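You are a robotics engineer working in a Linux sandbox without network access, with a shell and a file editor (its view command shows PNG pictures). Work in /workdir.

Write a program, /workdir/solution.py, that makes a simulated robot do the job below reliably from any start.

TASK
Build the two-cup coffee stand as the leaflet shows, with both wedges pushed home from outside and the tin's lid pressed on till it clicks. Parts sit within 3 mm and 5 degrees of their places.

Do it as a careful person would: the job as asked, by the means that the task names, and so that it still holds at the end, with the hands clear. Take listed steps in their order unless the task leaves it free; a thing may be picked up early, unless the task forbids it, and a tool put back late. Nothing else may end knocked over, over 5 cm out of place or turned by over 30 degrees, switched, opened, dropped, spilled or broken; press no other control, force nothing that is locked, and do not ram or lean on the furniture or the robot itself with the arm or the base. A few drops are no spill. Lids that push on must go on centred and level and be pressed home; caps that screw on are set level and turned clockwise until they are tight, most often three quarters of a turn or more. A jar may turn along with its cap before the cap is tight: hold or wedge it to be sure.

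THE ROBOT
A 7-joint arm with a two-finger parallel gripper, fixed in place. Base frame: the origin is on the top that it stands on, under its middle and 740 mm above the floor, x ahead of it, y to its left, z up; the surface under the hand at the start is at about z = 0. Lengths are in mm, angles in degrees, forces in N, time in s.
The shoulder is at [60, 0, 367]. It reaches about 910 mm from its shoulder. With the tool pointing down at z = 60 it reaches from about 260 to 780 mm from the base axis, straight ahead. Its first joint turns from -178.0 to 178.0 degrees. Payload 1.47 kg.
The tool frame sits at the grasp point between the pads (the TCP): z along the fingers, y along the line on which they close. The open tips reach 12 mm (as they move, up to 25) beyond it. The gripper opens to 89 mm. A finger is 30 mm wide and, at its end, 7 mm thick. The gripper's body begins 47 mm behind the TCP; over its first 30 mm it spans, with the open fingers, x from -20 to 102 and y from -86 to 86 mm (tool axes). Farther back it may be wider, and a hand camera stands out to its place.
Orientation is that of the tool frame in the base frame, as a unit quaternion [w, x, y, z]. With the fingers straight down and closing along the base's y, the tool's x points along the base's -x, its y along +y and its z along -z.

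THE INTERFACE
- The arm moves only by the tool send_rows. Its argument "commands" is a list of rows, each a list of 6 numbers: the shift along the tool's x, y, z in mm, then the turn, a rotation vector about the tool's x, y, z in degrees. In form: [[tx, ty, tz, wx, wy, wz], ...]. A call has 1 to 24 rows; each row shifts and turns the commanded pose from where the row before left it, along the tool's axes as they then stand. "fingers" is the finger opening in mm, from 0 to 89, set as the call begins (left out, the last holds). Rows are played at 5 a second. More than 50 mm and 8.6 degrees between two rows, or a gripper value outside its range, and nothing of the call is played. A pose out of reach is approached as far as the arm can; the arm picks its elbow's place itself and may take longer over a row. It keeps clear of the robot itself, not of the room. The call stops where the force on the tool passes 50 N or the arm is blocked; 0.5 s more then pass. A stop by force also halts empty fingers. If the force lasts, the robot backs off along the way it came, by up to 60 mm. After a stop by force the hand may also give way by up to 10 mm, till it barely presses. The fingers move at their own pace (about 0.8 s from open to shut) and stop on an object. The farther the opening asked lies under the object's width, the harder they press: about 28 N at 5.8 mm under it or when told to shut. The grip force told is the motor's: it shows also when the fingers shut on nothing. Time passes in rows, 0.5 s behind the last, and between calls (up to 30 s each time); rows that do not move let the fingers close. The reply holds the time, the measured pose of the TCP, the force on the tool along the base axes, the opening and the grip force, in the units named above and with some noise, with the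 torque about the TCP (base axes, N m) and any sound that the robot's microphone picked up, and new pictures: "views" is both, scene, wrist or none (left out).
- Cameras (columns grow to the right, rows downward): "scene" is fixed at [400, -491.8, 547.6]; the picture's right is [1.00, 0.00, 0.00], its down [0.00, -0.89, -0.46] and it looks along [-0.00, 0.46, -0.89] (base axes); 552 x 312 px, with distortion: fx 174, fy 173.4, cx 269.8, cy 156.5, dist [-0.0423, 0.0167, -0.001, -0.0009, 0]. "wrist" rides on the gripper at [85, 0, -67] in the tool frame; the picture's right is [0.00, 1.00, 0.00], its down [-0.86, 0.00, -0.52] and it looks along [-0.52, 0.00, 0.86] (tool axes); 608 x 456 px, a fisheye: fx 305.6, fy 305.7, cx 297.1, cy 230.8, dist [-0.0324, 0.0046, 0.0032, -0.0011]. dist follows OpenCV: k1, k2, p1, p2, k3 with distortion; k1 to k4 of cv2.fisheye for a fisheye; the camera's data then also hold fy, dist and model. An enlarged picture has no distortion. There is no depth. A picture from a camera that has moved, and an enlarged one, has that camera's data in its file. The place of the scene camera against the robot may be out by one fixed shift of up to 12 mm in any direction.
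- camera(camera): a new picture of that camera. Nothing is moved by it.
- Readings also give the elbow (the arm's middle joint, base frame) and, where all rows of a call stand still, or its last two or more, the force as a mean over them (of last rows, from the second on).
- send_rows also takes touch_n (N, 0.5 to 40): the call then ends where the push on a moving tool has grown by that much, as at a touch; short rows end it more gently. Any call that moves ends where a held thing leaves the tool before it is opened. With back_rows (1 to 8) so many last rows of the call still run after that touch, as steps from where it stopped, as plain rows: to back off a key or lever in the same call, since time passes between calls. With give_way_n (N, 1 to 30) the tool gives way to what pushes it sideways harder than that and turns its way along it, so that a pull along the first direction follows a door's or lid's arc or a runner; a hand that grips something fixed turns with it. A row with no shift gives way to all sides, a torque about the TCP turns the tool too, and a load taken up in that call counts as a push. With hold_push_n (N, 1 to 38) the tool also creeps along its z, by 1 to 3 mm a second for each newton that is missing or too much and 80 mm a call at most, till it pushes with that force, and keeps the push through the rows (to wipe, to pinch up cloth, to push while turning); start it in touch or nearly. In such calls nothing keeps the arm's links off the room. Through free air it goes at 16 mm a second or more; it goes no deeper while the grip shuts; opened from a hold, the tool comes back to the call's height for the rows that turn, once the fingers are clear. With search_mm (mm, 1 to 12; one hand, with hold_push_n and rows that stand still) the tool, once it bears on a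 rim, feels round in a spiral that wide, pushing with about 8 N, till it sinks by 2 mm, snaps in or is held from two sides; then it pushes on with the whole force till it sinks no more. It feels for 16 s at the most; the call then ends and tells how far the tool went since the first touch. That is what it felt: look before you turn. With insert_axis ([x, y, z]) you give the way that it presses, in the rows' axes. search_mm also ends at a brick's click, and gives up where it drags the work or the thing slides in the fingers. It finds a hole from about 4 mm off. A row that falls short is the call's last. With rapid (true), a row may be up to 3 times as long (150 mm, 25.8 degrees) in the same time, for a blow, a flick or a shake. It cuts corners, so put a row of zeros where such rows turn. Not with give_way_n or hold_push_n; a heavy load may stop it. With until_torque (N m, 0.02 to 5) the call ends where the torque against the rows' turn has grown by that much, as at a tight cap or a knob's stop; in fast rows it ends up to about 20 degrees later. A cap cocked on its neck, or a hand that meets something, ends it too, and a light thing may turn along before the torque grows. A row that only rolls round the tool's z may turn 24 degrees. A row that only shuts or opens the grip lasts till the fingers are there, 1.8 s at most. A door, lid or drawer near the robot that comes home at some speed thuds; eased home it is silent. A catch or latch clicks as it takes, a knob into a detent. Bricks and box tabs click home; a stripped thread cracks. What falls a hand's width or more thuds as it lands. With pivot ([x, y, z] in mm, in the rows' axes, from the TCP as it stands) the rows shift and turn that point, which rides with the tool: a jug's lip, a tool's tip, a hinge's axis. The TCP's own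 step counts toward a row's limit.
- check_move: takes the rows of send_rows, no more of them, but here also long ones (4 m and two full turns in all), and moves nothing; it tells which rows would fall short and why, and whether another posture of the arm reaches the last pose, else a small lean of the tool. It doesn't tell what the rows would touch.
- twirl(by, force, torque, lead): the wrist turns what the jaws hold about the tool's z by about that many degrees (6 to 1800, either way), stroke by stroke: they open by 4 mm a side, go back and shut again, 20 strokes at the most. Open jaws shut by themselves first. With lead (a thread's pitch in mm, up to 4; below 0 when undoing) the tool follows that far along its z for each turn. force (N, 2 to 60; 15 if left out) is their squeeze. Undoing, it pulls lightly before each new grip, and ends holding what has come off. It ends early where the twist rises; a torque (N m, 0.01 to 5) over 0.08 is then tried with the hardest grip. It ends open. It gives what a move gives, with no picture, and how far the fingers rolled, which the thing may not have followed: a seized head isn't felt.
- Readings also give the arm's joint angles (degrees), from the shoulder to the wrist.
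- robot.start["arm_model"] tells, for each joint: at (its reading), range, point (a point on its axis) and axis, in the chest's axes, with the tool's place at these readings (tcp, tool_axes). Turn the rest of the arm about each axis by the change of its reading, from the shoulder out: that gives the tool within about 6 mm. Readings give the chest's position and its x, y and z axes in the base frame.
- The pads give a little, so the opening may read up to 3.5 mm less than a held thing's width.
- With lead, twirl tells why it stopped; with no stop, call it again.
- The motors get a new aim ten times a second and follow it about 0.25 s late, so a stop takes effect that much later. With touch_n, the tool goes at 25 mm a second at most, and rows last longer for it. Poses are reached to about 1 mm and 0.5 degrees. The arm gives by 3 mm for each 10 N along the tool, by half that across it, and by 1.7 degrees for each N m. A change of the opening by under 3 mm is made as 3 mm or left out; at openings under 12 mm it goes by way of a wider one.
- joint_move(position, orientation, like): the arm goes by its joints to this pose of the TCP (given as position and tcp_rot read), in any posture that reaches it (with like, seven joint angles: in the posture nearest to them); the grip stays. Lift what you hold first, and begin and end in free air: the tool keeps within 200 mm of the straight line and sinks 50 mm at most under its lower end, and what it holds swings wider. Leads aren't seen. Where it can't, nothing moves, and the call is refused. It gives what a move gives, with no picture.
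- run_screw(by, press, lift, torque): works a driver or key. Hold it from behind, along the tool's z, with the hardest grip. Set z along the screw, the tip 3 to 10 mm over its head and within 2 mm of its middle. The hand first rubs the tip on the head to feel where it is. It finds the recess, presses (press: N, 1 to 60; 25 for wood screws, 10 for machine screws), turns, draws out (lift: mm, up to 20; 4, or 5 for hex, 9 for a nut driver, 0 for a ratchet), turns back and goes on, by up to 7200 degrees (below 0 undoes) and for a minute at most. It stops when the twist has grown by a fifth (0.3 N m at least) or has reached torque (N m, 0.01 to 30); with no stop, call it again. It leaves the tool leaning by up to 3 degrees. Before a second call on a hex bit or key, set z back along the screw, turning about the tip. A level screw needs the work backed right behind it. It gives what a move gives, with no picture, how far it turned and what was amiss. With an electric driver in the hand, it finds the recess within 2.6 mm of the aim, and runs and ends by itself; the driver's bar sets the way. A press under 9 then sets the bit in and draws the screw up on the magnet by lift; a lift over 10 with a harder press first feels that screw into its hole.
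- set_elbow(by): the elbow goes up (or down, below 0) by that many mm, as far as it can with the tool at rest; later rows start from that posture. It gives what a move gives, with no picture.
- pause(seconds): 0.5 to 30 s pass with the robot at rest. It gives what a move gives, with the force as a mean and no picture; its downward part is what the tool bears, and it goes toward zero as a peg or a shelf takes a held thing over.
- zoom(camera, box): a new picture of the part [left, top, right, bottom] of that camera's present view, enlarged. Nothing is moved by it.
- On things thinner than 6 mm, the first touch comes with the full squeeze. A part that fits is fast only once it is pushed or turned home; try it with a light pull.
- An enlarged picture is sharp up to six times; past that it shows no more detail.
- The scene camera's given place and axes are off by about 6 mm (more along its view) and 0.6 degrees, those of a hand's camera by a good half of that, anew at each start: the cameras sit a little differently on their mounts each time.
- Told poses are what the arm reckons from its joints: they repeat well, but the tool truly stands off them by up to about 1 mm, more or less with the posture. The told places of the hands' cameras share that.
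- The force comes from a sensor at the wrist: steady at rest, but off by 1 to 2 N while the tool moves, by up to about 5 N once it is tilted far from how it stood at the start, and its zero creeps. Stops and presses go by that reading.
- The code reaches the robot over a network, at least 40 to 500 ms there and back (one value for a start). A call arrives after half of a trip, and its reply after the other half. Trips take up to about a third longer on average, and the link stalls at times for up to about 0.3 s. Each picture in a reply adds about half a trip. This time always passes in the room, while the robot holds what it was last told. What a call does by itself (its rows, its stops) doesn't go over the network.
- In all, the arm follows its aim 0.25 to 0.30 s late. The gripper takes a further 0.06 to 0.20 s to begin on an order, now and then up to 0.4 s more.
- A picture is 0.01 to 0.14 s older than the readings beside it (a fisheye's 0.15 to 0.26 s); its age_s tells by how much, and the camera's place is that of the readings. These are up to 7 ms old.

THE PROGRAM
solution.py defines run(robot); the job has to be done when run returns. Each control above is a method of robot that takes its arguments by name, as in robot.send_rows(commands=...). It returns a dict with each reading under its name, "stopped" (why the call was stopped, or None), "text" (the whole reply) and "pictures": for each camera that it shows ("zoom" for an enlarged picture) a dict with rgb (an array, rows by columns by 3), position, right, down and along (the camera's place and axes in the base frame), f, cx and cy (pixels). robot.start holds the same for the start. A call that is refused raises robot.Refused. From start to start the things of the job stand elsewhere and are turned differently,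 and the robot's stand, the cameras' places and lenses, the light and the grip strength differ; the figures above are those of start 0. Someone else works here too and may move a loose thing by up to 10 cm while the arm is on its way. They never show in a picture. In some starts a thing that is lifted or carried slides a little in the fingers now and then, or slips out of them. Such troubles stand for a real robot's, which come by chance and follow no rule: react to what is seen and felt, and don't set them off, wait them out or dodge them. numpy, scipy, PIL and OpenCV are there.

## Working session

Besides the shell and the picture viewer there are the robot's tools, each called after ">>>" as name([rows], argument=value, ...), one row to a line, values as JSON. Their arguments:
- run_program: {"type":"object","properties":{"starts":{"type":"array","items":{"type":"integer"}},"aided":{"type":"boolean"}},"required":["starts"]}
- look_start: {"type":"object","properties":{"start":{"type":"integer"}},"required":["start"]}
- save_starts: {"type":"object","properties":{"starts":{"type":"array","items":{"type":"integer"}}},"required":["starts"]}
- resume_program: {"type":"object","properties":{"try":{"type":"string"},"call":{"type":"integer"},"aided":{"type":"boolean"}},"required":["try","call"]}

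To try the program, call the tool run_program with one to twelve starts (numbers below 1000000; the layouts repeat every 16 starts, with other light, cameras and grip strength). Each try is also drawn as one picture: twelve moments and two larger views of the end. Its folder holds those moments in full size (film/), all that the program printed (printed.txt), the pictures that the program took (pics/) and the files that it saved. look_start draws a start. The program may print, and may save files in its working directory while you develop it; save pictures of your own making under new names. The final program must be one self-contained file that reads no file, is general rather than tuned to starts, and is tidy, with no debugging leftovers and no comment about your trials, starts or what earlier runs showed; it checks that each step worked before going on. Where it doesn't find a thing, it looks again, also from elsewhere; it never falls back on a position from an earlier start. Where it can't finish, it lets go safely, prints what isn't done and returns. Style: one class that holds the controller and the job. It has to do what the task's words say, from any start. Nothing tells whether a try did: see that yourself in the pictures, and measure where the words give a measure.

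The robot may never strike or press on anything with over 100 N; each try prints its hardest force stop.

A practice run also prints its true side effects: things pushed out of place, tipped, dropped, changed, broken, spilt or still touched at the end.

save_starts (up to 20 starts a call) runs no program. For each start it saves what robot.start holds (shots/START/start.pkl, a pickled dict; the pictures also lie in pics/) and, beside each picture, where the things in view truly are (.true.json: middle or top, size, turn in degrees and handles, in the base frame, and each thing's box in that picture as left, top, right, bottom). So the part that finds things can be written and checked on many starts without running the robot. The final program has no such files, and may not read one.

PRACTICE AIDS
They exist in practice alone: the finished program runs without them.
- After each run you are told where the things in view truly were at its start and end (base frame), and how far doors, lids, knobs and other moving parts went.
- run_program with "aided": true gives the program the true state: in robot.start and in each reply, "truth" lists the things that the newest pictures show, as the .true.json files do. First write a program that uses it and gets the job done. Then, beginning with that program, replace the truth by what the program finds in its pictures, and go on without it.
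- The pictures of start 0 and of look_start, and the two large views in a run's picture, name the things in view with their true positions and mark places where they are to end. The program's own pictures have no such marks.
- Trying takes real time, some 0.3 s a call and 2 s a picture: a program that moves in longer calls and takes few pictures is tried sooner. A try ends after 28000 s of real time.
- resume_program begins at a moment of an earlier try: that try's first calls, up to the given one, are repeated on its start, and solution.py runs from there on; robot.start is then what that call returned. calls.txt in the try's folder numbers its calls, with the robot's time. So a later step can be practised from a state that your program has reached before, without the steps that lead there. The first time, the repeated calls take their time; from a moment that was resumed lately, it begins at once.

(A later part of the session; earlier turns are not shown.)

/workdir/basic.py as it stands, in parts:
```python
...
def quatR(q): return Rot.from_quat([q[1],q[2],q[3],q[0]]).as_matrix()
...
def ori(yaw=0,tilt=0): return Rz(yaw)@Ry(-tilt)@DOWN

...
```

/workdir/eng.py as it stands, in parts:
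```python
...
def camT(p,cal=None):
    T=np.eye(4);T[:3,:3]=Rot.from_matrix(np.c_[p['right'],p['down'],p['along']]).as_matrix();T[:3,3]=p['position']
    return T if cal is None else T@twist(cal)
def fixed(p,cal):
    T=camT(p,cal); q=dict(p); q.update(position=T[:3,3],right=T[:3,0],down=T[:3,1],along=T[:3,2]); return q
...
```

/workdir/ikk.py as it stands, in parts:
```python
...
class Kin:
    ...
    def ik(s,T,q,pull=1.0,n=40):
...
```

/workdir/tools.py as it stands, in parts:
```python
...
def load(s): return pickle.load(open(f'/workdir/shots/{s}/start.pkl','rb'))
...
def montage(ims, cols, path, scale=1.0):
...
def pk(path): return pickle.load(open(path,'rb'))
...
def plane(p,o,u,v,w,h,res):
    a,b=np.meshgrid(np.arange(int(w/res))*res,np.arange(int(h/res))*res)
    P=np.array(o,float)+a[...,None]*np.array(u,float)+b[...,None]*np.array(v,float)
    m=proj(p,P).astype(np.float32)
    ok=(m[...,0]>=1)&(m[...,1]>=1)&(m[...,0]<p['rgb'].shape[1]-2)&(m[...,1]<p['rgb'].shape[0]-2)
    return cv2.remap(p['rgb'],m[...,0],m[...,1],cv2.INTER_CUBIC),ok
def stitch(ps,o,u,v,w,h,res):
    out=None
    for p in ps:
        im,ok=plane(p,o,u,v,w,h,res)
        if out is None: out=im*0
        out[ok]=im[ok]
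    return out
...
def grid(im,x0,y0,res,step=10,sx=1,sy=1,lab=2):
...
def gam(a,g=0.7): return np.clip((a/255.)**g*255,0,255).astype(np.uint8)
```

>>> run_program(starts=[0])

```text
start 0: the program ran to its end; ended at 83 s after 43 calls; force stops 0; side effects: none; picture: runs/009_start0/film.png
truly, at the start (base frame, mm): drip dish middle [319.0, -499.0, 8.0], turned -92.0 degrees; enamel cup middle [89.0, -437.0, 29.0], turned -98.0 degrees; stand upright middle [440.0, 195.0, 116.0], turned -90.0 degrees; locking wedge middle [166.0, -117.0, 12.0], turned -71.0 degrees; brass collar middle [174.0, -677.0, 11.0], turned -53.0 degrees; flannel coffee sock middle [433.0, -542.0, 72.0], turned -90.0 degrees; drip dish middle [320.0, -595.0, 8.0], turned -90.0 degrees; enamel cup middle [221.0, -531.0, 29.0], turned -107.0 degrees; stand upright middle [440.0, 130.0, 116.0], turned -90.0 degrees; locking wedge middle [204.0, -253.0, 12.0], turned 97.0 degrees; brass collar middle [359.0, -718.0, 11.0], turned -63.0 degrees; flannel coffee sock middle [433.0, -628.0, 72.0], turned -90.0 degrees; name rail middle [375.0, 95.0, 36.0], turned -90.0 degrees; stand top board middle [226.0, 75.0, 7.0], turned -103.0 degrees; painted crest middle [445.0, 55.0, 42.0], turned -90.0 degrees; wooden coffee scoop middle [448.0, -17.0, 62.0], turned -90.0 degrees
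truly, at the end (base frame, mm): drip dish middle [319.0, -499.0, 8.0], turned -92.0 degrees; enamel cup middle [89.0, -437.0, 29.0], turned -98.0 degrees; stand upright middle [440.0, 195.0, 116.0], turned -90.0 degrees; locking wedge middle [166.0, -117.0, 12.0], turned -71.0 degrees; brass collar middle [174.0, -677.0, 11.0], turned -53.0 degrees; flannel coffee sock middle [433.0, -542.0, 72.0], turned -90.0 degrees; drip dish middle [320.0, -595.0, 8.0], turned -90.0 degrees; enamel cup middle [221.0, -531.0, 29.0], turned -107.0 degrees; stand upright middle [440.0, 130.0, 116.0], turned -90.0 degrees; locking wedge middle [204.0, -253.0, 12.0], turned 97.0 degrees; brass collar middle [359.0, -718.0, 11.0], turned -63.0 degrees; flannel coffee sock middle [433.0, -628.0, 72.0], turned -90.0 degrees; name rail middle [375.0, 95.0, 36.0], turned -90.0 degrees; stand top board middle [226.0, 75.0, 7.0], turned -103.0 degrees; painted crest middle [445.0, 55.0, 42.0], turned -90.0 degrees; wooden coffee scoop middle [448.0, -17.0, 62.0], turned -90.0 degrees
4.0] F [0.0, -0.2, 0.0] t 46.3
go [180 -13  80] -> [180.2 -13.5 323.6] ang 0.38 q [57.4, -53.9, -27.4, 154.6, 157.6, -76.9, -134.0] F [-0.1, -0.1, 0.0] t 47.2
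go [180 -13 330] -> [179.8 -12.6 329.7] ang 0.28 q [57.8, -54.0, -26.8, 153.7, 158.1, -77.9, -134.3] F [-0.2, 0.0, 0.0] t 48.3
jm [ 300 -215  340] [-42. -30.   0. 142.  -0.  67. -42.] 0.0 -> [ 300.4 -215.1  340.1] ang 0.16 [-40.8, -29.6, -0.8, 142.3, -0.5, 67.4, -41.2] 53.7 None
-- (175, -140, 60)
jq [ 175 -140  330] [  11.  -40.  -36.  144.  157.  -71. -101.] -> [ 175.4 -139.9  329.8] [12.1, -40.1, -36.6, 144.2, 155.9, -71.6, -99.6] 58.0 None
would fall short: row 6 (row 6: the arm would meet the robot's body; short by 10.0 mm and 0.0 degrees; no clear posture reaches the last pose from here; it does with the tool turned by [0.0, 15.0, 0.0] degrees about the base axes)
go [ 175 -140  180] -> [ 175.  -139.7  180.7] ang 0.62 q [19.6, -24.2, -56.0, 158.4, 148.9, -40.1, -98.8] F [-0.4, -0.3, 0.1] t 59.9
go [ 175 -140   60] -> [ 175.1 -140.3   68. ] ang 0.36 q [98.2, -14.1, -129.4, 165.7, 116.0, -12.0, -58.3] F [0.0, 0.1, 0.2] t 61.4
go [ 175 -140  330] -> [ 174.7 -138.   330.6] ang 0.44 q [15.8, -42.6, -37.6, 144.8, 154.2, -73.0, -96.1] F [0.0, -0.1, 0.1] t 63.9
jm [ 300 -215  340] [-42. -30.   0. 142.  -0.  67. -42.] 0.0 -> [ 299.6 -215.2  339.7] ang 0.26 [-40.6, -29.9, -1.2, 142.6, -0.5, 67.2, -41.5] 68.5 None
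-- (110, -190, 60)
REFUSED [ 110 -190  330] [-137.  -36.   39.  141. -157.  -70.  -23.] it found no way there; nothing moved
via
REFUSED [ 126. -251.  340.] [ -51.  -47.  -19.  151.  -14.   75. -151.] it found no way there; nothing moved
jq [ 126.2 -251.4  340. ] [-150.  -27.   55.  129. -157.  -69.  -16.] -> [ 125.6 -251.4  339.9] [-146.3, -24.4, 53.5, 128.3, -158.8, -68.3, -13.5] 73.0 None
would fall short: row 5, 6, 7 (row 5: joint 1 at its end (1 is at the shoulder); short by 5.0 mm and 0.0 degrees; another posture of the arm reaches the last pose)
go [ 110 -190  180] -> [ 110.4 -189.9  180. ] ang 0.16 q [-136.3, -14.2, 52.9, 153.8, -161.1, -36.4, -9.7] F [0.0, 0.1, 0.2] t 75.0
go [ 110 -190   60] -> [ 109.7 -190.1  134. ] ang 0.26 q [-174.9, -7.2, 93.5, 154.8, -163.7, -25.7, -6.0] F [-0.1, 0.0, -0.1] t 76.6
go [ 110 -190  330] -> [ 110.1 -190.7  226.7] ang 0.23 q [-135.3, -24.6, 46.7, 151.7, -156.2, -48.1, -17.6] F [-0.1, 0.0, -0.2] t 78.4
jm [ 300 -215  340] [-42. -30.   0. 142.  -0.  67. -42.] 0.0 -> [ 300.3 -214.7  340.1] ang 0.16 [-40.7, -29.8, -1.0, 142.5, -0.5, 67.2, -41.3] 82.7 None
```

```bash
cd /workdir && head -16 runs/009_start0/printed.txt | cut -c1-330; python - <<'E'
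from tools import *
ims=[]
for n in ['f89','f20','s89','s20']:
    try: p=pk(f'runs/009_start0/{n}.pkl')
    except: continue
    R=p['R']; t=p['tcp']
    u=R[:,1] if n[0]=='f' else R[:,0]
    im,ok=plane(p,t-u*120-R[:,2]*200,u,R[:,2],240,240,0.5)
    ims.append(grid(gam(im,0.5),-120,-200,0.5))
montage(ims,4,'tmp/hand.png')
E
```

```text
jm [ 399.6 -390.1  262.6] [-21.  29.   1. 127.  83. -57. -27.] 0.3 -> [ 399.3 -390.3  262.7] ang 0.29 [-20.2, 29.1, -0.4, 127.3, 82.5, -56.8, -26.4] 3.8 None
jm [ 399.6 -390.1  262.6] [-21.  29.   1. 127.  83. -57.  63.] 0.3 -> [ 399.4 -389.9  262.2] ang 0.17 [-22.1, 29.3, 1.7, 127.1, 82.3, -57.8, 63.4] 11.8 None
jm [330   0 330] [ -0. -41.   0. 151.  -0.  70.  -0.] 0.0 -> [330.3   0.  330.2] ang 0.36 [0.0, -41.4, 0.0, 151.4, 0.0, 69.9, 0.3] 21.1 None
-- (195, 85, 60)
REFUSED [195  85 330] [  94.  -45.  -33.  148.  156.  -73. -104.] it found no way there; nothing moved
via
jm [280.  138.5 340. ] [ 32. -44.   0. 151.  -0.  73.  32.] 0.0 -> [279.7 138.7 339.2] ang 0.16 [32.6, -44.1, -0.2, 151.4, -0.3, 72.7, 32.6] 23.1 None
jq [280.  138.5 340. ] [ 106.  -27.  -55.  129.  157.  -69. -117.] -> [279.8 138.8 339.6] [106.6, -26.9, -55.1, 128.6, 156.7, -69.1, -116.8] 28.1 None
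would fall short: row 7 (row 7: joint 1 at its end (1 is at the shoulder); short by 9.0 mm and 0.0 degrees; another posture of the arm reaches the last pose)
go [195  85 180] -> [194.1  84.2 179.9] ang 0.16 q [96.5, -27.5, -48.1, 162.9, 148.4, -40.8, -103.2] F [-0.1, 0.1, 0.3] t 30.1
go [195  85  60] -> [196.5  85.6  70.5] ang 0.38 q [176.5, -10.3, -121.3, 171.1, 112.1, -9.5, -57.1] F [-0.2, 0.1, 0.1] t 32.2
go [195  85 330] -> [193.5  83.9 329.2] ang 0.32 q [102.6, -49.8, -35.4, 149.0, 152.7, -76.5, -95.4] F [-0.1, -0.1, -0.4] t 34.6
jm [ 300 -215  340] [-42. -30.   0. 142.  -0.  67. -42.] 0.0 -> [ 299.6 -215.5  339.8] ang 0.43 [-40.3, -29.7, -1.6, 142.4, -0.6, 67.3, -41.2] 40.2 None
-- (180, -13, 80)
jq [180 -13 330] [  56.  -53.  -26.  153.  159.  -78. -136.] -> [179.9 -12.7 329.9] [57.5, -53.8, -26.8, 153.6, 158.2, -77.9, -134.1] 45.1 None
would fall short: row 1, 2, 3, 4, 5, 6 (row 1: the arm would meet the robot's body; short by 34.0 mm and 0.0 degrees; no clear posture reaches the last pose from here; it does with the tool turned by [-11.0, 11.0, 0.0] degrees about the base axes)
```

View /workdir/tmp/hand.png

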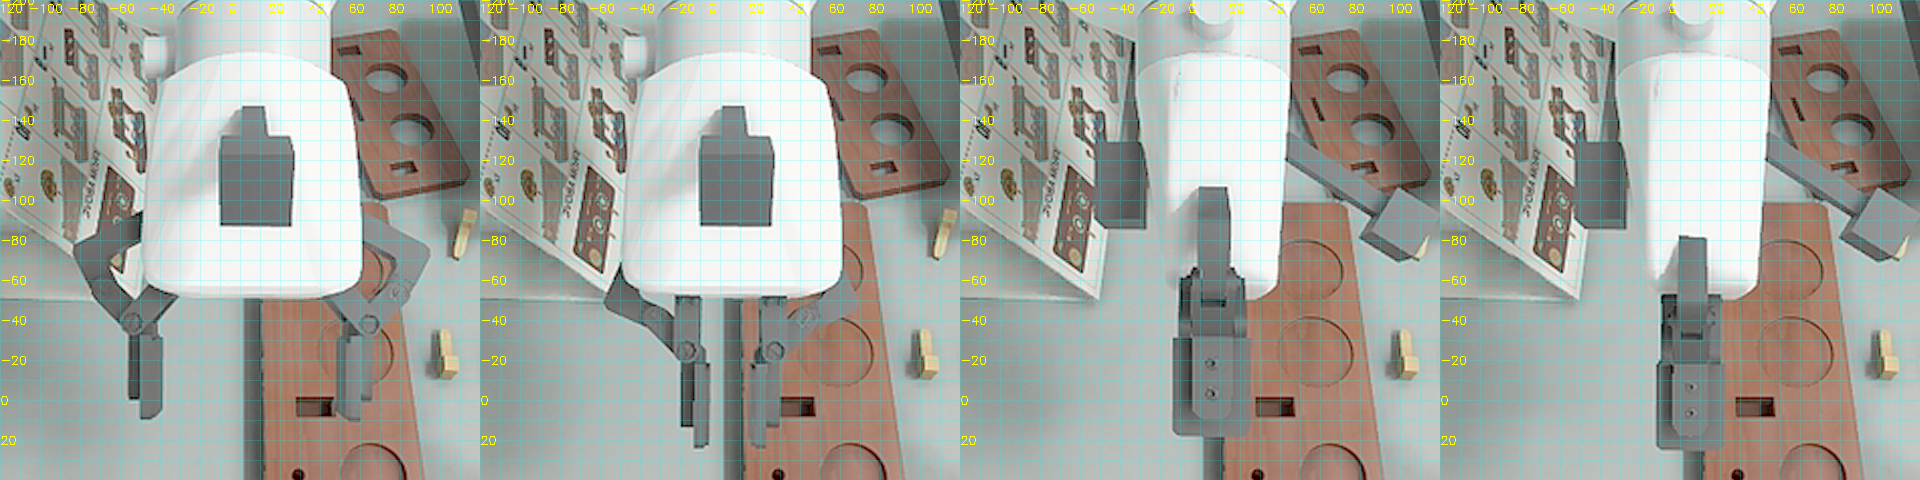

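```bash
cd /workdir && python - <<'E'
from tools import *
from ikk import *
from basic import ori
import glob
np.set_printoptions(precision=0,suppress=True,linewidth=200)
K=Kin(load(0)['arm_model'])
for lean in (0,15,30,45):
  print('lean',lean)
  for z in (300,240,180,120,60,0):
    out=f'z{z:4d} '
    for r in (120,160,200,230,260,300):
        T=np.eye(4);T[:3,:3]=ori(180,lean);T[:3,3]=(60+r,0,z)
        q,e,m=K.ik(T,[0,-40,0,150,0,60,0]); out+=f'| {q[[1,3,5]]}'.ljust(20) if e<1 else '| --'.ljust(20)
    print(out)
print(ori(180,30))
for lean in (0,-15,-30):
  print('lean',lean)
  for z in (300,200,100,20):
    out=f'z{z:4d} '
    for r in (600,660,700,740,790):
        T=np.eye(4);T[:3,:3]=ori(180,lean);T[:3,3]=(60+r,0,z)
        q,e,m=K.ik(T,[0,20,0,90,0,60,0]); out+=f'| {q[[1,3,5]]}'.ljust(20) if e<1 else '| --'.ljust(20)
    print(out)
L={}
for s in range(16):
    T={}
    for f in glob.glob(f'shots/{s}/pics/*.true.json'):
        for t in json.load(open(f))['things']: T[(t['name'],tuple(t['centre']))]=t
    print(s,[(t['name'].split()[-1],*np.array(t['centre'][:2],int).tolist(),int(t['yaw'])) for t in T.values() if t['name'].split()[-1] in('board','wedge')])
E
```

```text
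lean 0
z 300 | [-87. 171.  96.]  | [-73. 169.  84.]  | [-60. 165.  75.]  | [-51. 161.  70.]  | [-43. 157.  66.]  | [-33. 151.  62.]  
z 240 | --                | [-74. 179.  75.]  | [-57. 174.  63.]  | [-46. 169.  57.]  | [-37. 164.  53.]  | [-27. 158.  49.]  
z 180 | --                | --                | --                | [-36. 175.  41.]  | [-27. 169.  37.]  | [-17. 162.  35.]  
z 120 | --                | --                | --                | [-17. 177.  20.]  | [-11. 171.  19.]  | [ -3. 164.  20.]  
z  60 | --                | --                | --                | [  7. 175.  -2.]  | [  9. 169.   1.]  | [ 13. 162.   5.]  
z   0 | --                | [ 36. 179. -35.]  | [ 31. 173. -25.]  | [ 29. 169. -19.]  | [ 29. 164. -13.]  | [ 29. 158.  -7.]  
lean 15
z 300 | [-64. 164.  95.]  | [-52. 160.  87.]  | [-42. 155.  82.]  | [-34. 150.  79.]  | [-27. 146.  77.]  | [-19. 139.  75.]  
z 240 | [-63. 174.  84.]  | [-49. 168.  75.]  | [-37. 162.  70.]  | [-29. 157.  67.]  | [-22. 152.  65.]  | [-14. 145.  64.]  
z 180 | --                | [-39. 175.  60.]  | [-27. 168.  55.]  | [-20. 162.  53.]  | [-14. 156.  52.]  | [ -6. 149.  52.]  
z 120 | --                | [-22. 178.  39.]  | [-13. 170.  38.]  | [ -7. 164.  38.]  | [ -2. 158.  38.]  | [  4. 150.  40.]  
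z  60 | --                | [  2. 176.  17.]  | [  6. 169.  20.]  | [  9. 163.  22.]  | [ 12. 157.  25.]  | [ 17. 150.  29.]  
z   0 | [ 28. 177. -10.]  | [ 26. 171.  -2.]  | [ 25. 164.   5.]  | [ 26. 159.   9.]  | [ 28. 154.  13.]  | [ 30. 146.  19.]  
lean 30
z 300 | [-45. 157.  97.]  | [-35. 152.  93.]  | [-25. 145.  90.]  | [-19. 140.  89.]  | [-13. 134.  89.]  | [ -5. 127.  89.]  
z 240 | [-40. 165.  85.]  | [-29. 158.  81.]  | [-20. 151.  79.]  | [-14. 146.  78.]  | [ -8. 140.  78.]  | [ -1. 132.  79.]  
z 180 | [-30. 170.  69.]  | [-20. 163.  67.]  | [-11. 155.  66.]  | [ -6. 150.  66.]  | [ -0. 144.  67.]  | [  6. 135.  68.]  
z 120 | [-13. 173.  51.]  | [ -6. 165.  51.]  | [  1. 157.  52.]  | [  5. 151.  54.]  | [  9. 145.  56.]  | [ 15. 137.  58.]  
z  60 | [  7. 171.  32.]  | [ 11. 163.  36.]  | [ 15. 156.  39.]  | [ 18. 150.  42.]  | [ 21. 144.  45.]  | [ 25. 136.  49.]  
z   0 | [ 27. 166.  17.]  | [ 28. 159.  23.]  | [ 29. 152.  28.]  | [ 31. 147.  32.]  | [ 33. 141.  36.]  | [ 36. 133.  41.]  
lean 45
z 300 | [-27. 151. 102.]  | [-19. 144. 100.]  | [-11. 136.  99.]  | [ -5. 130. 100.]  | [  1. 124. 100.]  | [  8. 115. 102.]  
z 240 | [-21. 156.  89.]  | [-12. 149.  88.]  | [ -5. 141.  89.]  | [  1. 135.  89.]  | [  6. 129.  90.]  | [ 13. 120.  93.]  
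z 180 | [-10. 160.  75.]  | [ -3. 152.  76.]  | [  4. 144.  77.]  | [  8. 138.  79.]  | [ 13. 131.  81.]  | [ 19. 122.  84.]  
z 120 | [  4. 160.  61.]  | [  9. 152.  64.]  | [ 14. 144.  67.]  | [ 18. 138.  69.]  | [ 22. 131.  72.]  | [ 27. 122.  76.]  
z  60 | [ 19. 158.  48.]  | [ 22. 150.  52.]  | [ 26. 142.  57.]  | [ 29. 136.  60.]  | [ 32. 130.  63.]  | [ 36. 121.  68.]  
z   0 | [ 35. 153.  37.]  | [ 36. 146.  43.]  | [ 38. 138.  49.]  | [ 40. 132.  53.]  | [ 42. 126.  57.]  | [ 46. 117.  62.]  
[[ 1. -0. -0.]
 [-0. -1.  0.]
 [-0.  0. -1.]]
lean 0
z 300 | [27. 86. 68.]     | [41. 62. 76.]     | [64. 22. 94.]     | --                | --                
z 200 | [32. 94. 54.]     | [45. 73. 62.]     | [57. 51. 72.]     | --                | --                
z 100 | [42. 95. 42.]     | [54. 75. 52.]     | [64. 55. 61.]     | --                | --                
z  20 | [53. 93. 35.]     | [63. 71. 45.]     | [75. 49. 56.]     | --                | --                
lean -15
z 300 | [ 16. 106.  43.]  | [27. 89. 48.]     | [36. 75. 53.]     | [48. 56. 61.]     | --                
z 200 | [ 25. 112.  29.]  | [35. 95. 35.]     | [42. 82. 41.]     | [52. 65. 48.]     | --                
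z 100 | [ 37. 112.  17.]  | [46. 95. 24.]     | [52. 82. 30.]     | [61. 66. 38.]     | --                
z  20 | [ 49. 108.   9.]  | [56. 91. 18.]     | [63. 77. 25.]     | [72. 60. 33.]     | --                
lean -30
z 300 | [ 10. 122.  18.]  | [ 21. 107.  22.]  | [28. 96. 26.]     | [36. 83. 31.]     | [48. 63. 39.]     
z 200 | [ 22. 125.   3.]  | [ 31. 110.   9.]  | [37. 99. 14.]     | [44. 87. 19.]     | [55. 67. 28.]     
z 100 | [ 37. 123.  -9.]  | [ 44. 108.  -2.]  | [49. 97.  4.]     | [56. 84. 10.]     | [66. 64. 20.]     
z  20 | [ 51. 117. -17.]  | [ 56. 102.  -8.]  | [61. 91. -2.]     | [67. 78.  5.]     | [79. 54. 17.]     
0 [('wedge', 166, -117, -71), ('wedge', 204, -253, 97), ('board', 226, 75, -103)]
1 [('wedge', 150, -154, -82), ('wedge', 196, -317, 74), ('board', 200, 83, -81)]
2 [('wedge', 88, -182, -57), ('wedge', 200, -306, 86), ('board', 206, 70, -92)]
3 [('wedge', 123, -173, -68), ('wedge', 186, -195, 61), ('board', 234, 112, -105)]
4 [('wedge', 131, -173, -73), ('wedge', 183, -182, 108), ('board', 241, 97, -86)]
5 [('wedge', 181, -31, -86), ('wedge', 219, -174, 89), ('board', 217, 198, -115)]
6 [('wedge', 212, -118, -92), ('wedge', 136, -248, 98), ('board', 217, 67, -84)]
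7 [('wedge', 158, -212, -89), ('wedge', 188, -171, 90), ('board', 220, 80, -107)]
8 [('wedge', 189, -60, -67), ('wedge', 192, -181, 76), ('board', 255, 139, -100)]
9 [('wedge', 197, -127, -120), ('wedge', 188, -285, 89), ('board', 220, 111, -72)]
10 [('wedge', 132, -154, -68), ('wedge', 203, -187, 73), ('board', 250, 107, -79)]
11 [('wedge', 143, -185, -66), ('wedge', 205, -206, 88), ('board', 247, 101, -83)]
12 [('wedge', 117, -148, -112), ('wedge', 183, -200, 107), ('board', 219, 123, -108)]
13 [('wedge', 177, -135, -83), ('wedge', 146, -215, 93), ('board', 216, 112, -98)]
14 [('wedge', 157, -159, -91), ('wedge', 199, -165, 60), ('board', 221, 117, -79)]
15 [('wedge', 173, -106, -83), ('wedge', 177, -214, 86), ('board', 207, 125, -88)]
```

```bash
cd /workdir && python - <<'E'
from eng import *
from basic import quatR
for s in range(16):
    st=load(s); T=np.eye(4);T[:3,:3]=quatR(st['tcp_rot']);T[:3,3]=st['position']
    M=np.linalg.inv(T)@camT(st['pictures']['wrist']); w=st['pictures']['wrist']
    print(s,M[:3,3],Rot.from_matrix(M[:3,:3]).as_euler('ZYX',degrees=True),w['f'],w['fy'],w['cx'],w['cy'],list(w.keys()) if s==0 else '')
cal=np.array([-2.0,-0.9,-10.0,-0.44,-0.22,-0.05])
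L=lambda n,d='005': fixed(pk(f'runs/{d}_start0/'+n+'.pkl'),cal)
import glob,os
print(sorted(os.path.basename(f)[:-4] for f in glob.glob('runs/00[56]_start0/*.pkl') if '_z' not in f))
a=grid(gam(stitch([L('rackT')],[330,-80,22],[0,1,0],[1,0,0],340,200,0.5)),-80,330,0.5)
b=grid(gam(stitch([L('sock')],[350,-720,110],[0,1,0],[1,0,0],300,200,0.5)),-720,350,0.5)
montage([a,b,L('sockS')['rgb']],3,'tmp/a.png')
E
```

```text
0 [ 86.4  -0.3 -67.6] [ 89.97  -0.01 -31.1 ] 305.6 305.7 297.1 230.8 ['position', 'right', 'down', 'along', 'f', 'cx', 'cy', 'fy', 'dist', 'model', 'age_s', 'rgb']
1 [ 87.6  -0.4 -69.4] [ 89.94  -0.05 -31.21] 305.6 305.7 297.1 230.8 
2 [ 87.4   -0.47 -69.6 ] [ 89.95   0.03 -31.  ] 305.6 305.7 297.1 230.8 
3 [ 87.5  -0.3 -69.7] [ 90.05   0.06 -31.09] 305.6 305.7 297.1 230.8 
4 [ 87.9  -0.2 -69.7] [ 90.09  -0.06 -31.17] 305.6 305.7 297.1 230.8 
5 [ 87.6  -0.3 -69.4] [ 90.13   0.02 -31.25] 305.6 305.7 297.1 230.8 
6 [ 87.5   -0.24 -69.7 ] [ 90.1   -0.05 -31.07] 305.6 305.7 297.1 230.8 
7 [ 87.7  -0.2 -69.5] [ 90.07   0.08 -31.03] 305.6 305.7 297.1 230.8 
8 [ 87.7  -0.6 -69.5] [ 90.05  -0.09 -31.19] 305.6 305.7 297.1 230.8 
9 [ 87.9  -0.3 -69.4] [ 90.09   0.03 -31.13] 305.6 305.7 297.1 230.8 
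10 [ 87.7  -0.2 -69.7] [ 89.92  -0.09 -31.08] 305.6 305.7 297.1 230.8 
11 [ 88.7  -0.5 -69.2] [ 90.01  -0.02 -31.07] 305.6 305.7 297.1 230.8 
12 [ 87.5  -0.4 -69.5] [ 89.99  -0.05 -31.2 ] 305.6 305.7 297.1 230.8 
13 [ 87.8  -0.6 -69.6] [ 90.03  -0.02 -31.15] 305.6 305.7 297.1 230.8 
14 [ 87.7  -0.3 -69.7] [ 90.05   0.03 -31.14] 305.6 305.7 297.1 230.8 
15 [ 87.5   -0.44 -69.7 ] [ 90.01   0.07 -31.03] 305.6 305.7 297.1 230.8 
['b0', 'b1', 'b2', 'b3', 'b4', 'b5', 'base', 'baseS', 'col1', 'collar', 'cup', 'dish', 'dish1', 'lid', 'rack', 'rackT', 'sock', 'sock1', 'sock3', 'sockS', 'sockT', 'tin', 'tin1', 'tin2', 'top', 'top1', 'top2', 'up1', 'up2', 'up3', 'upS', 'wedge', 'wedge1', 'wedge2', 'wedgeS']
```

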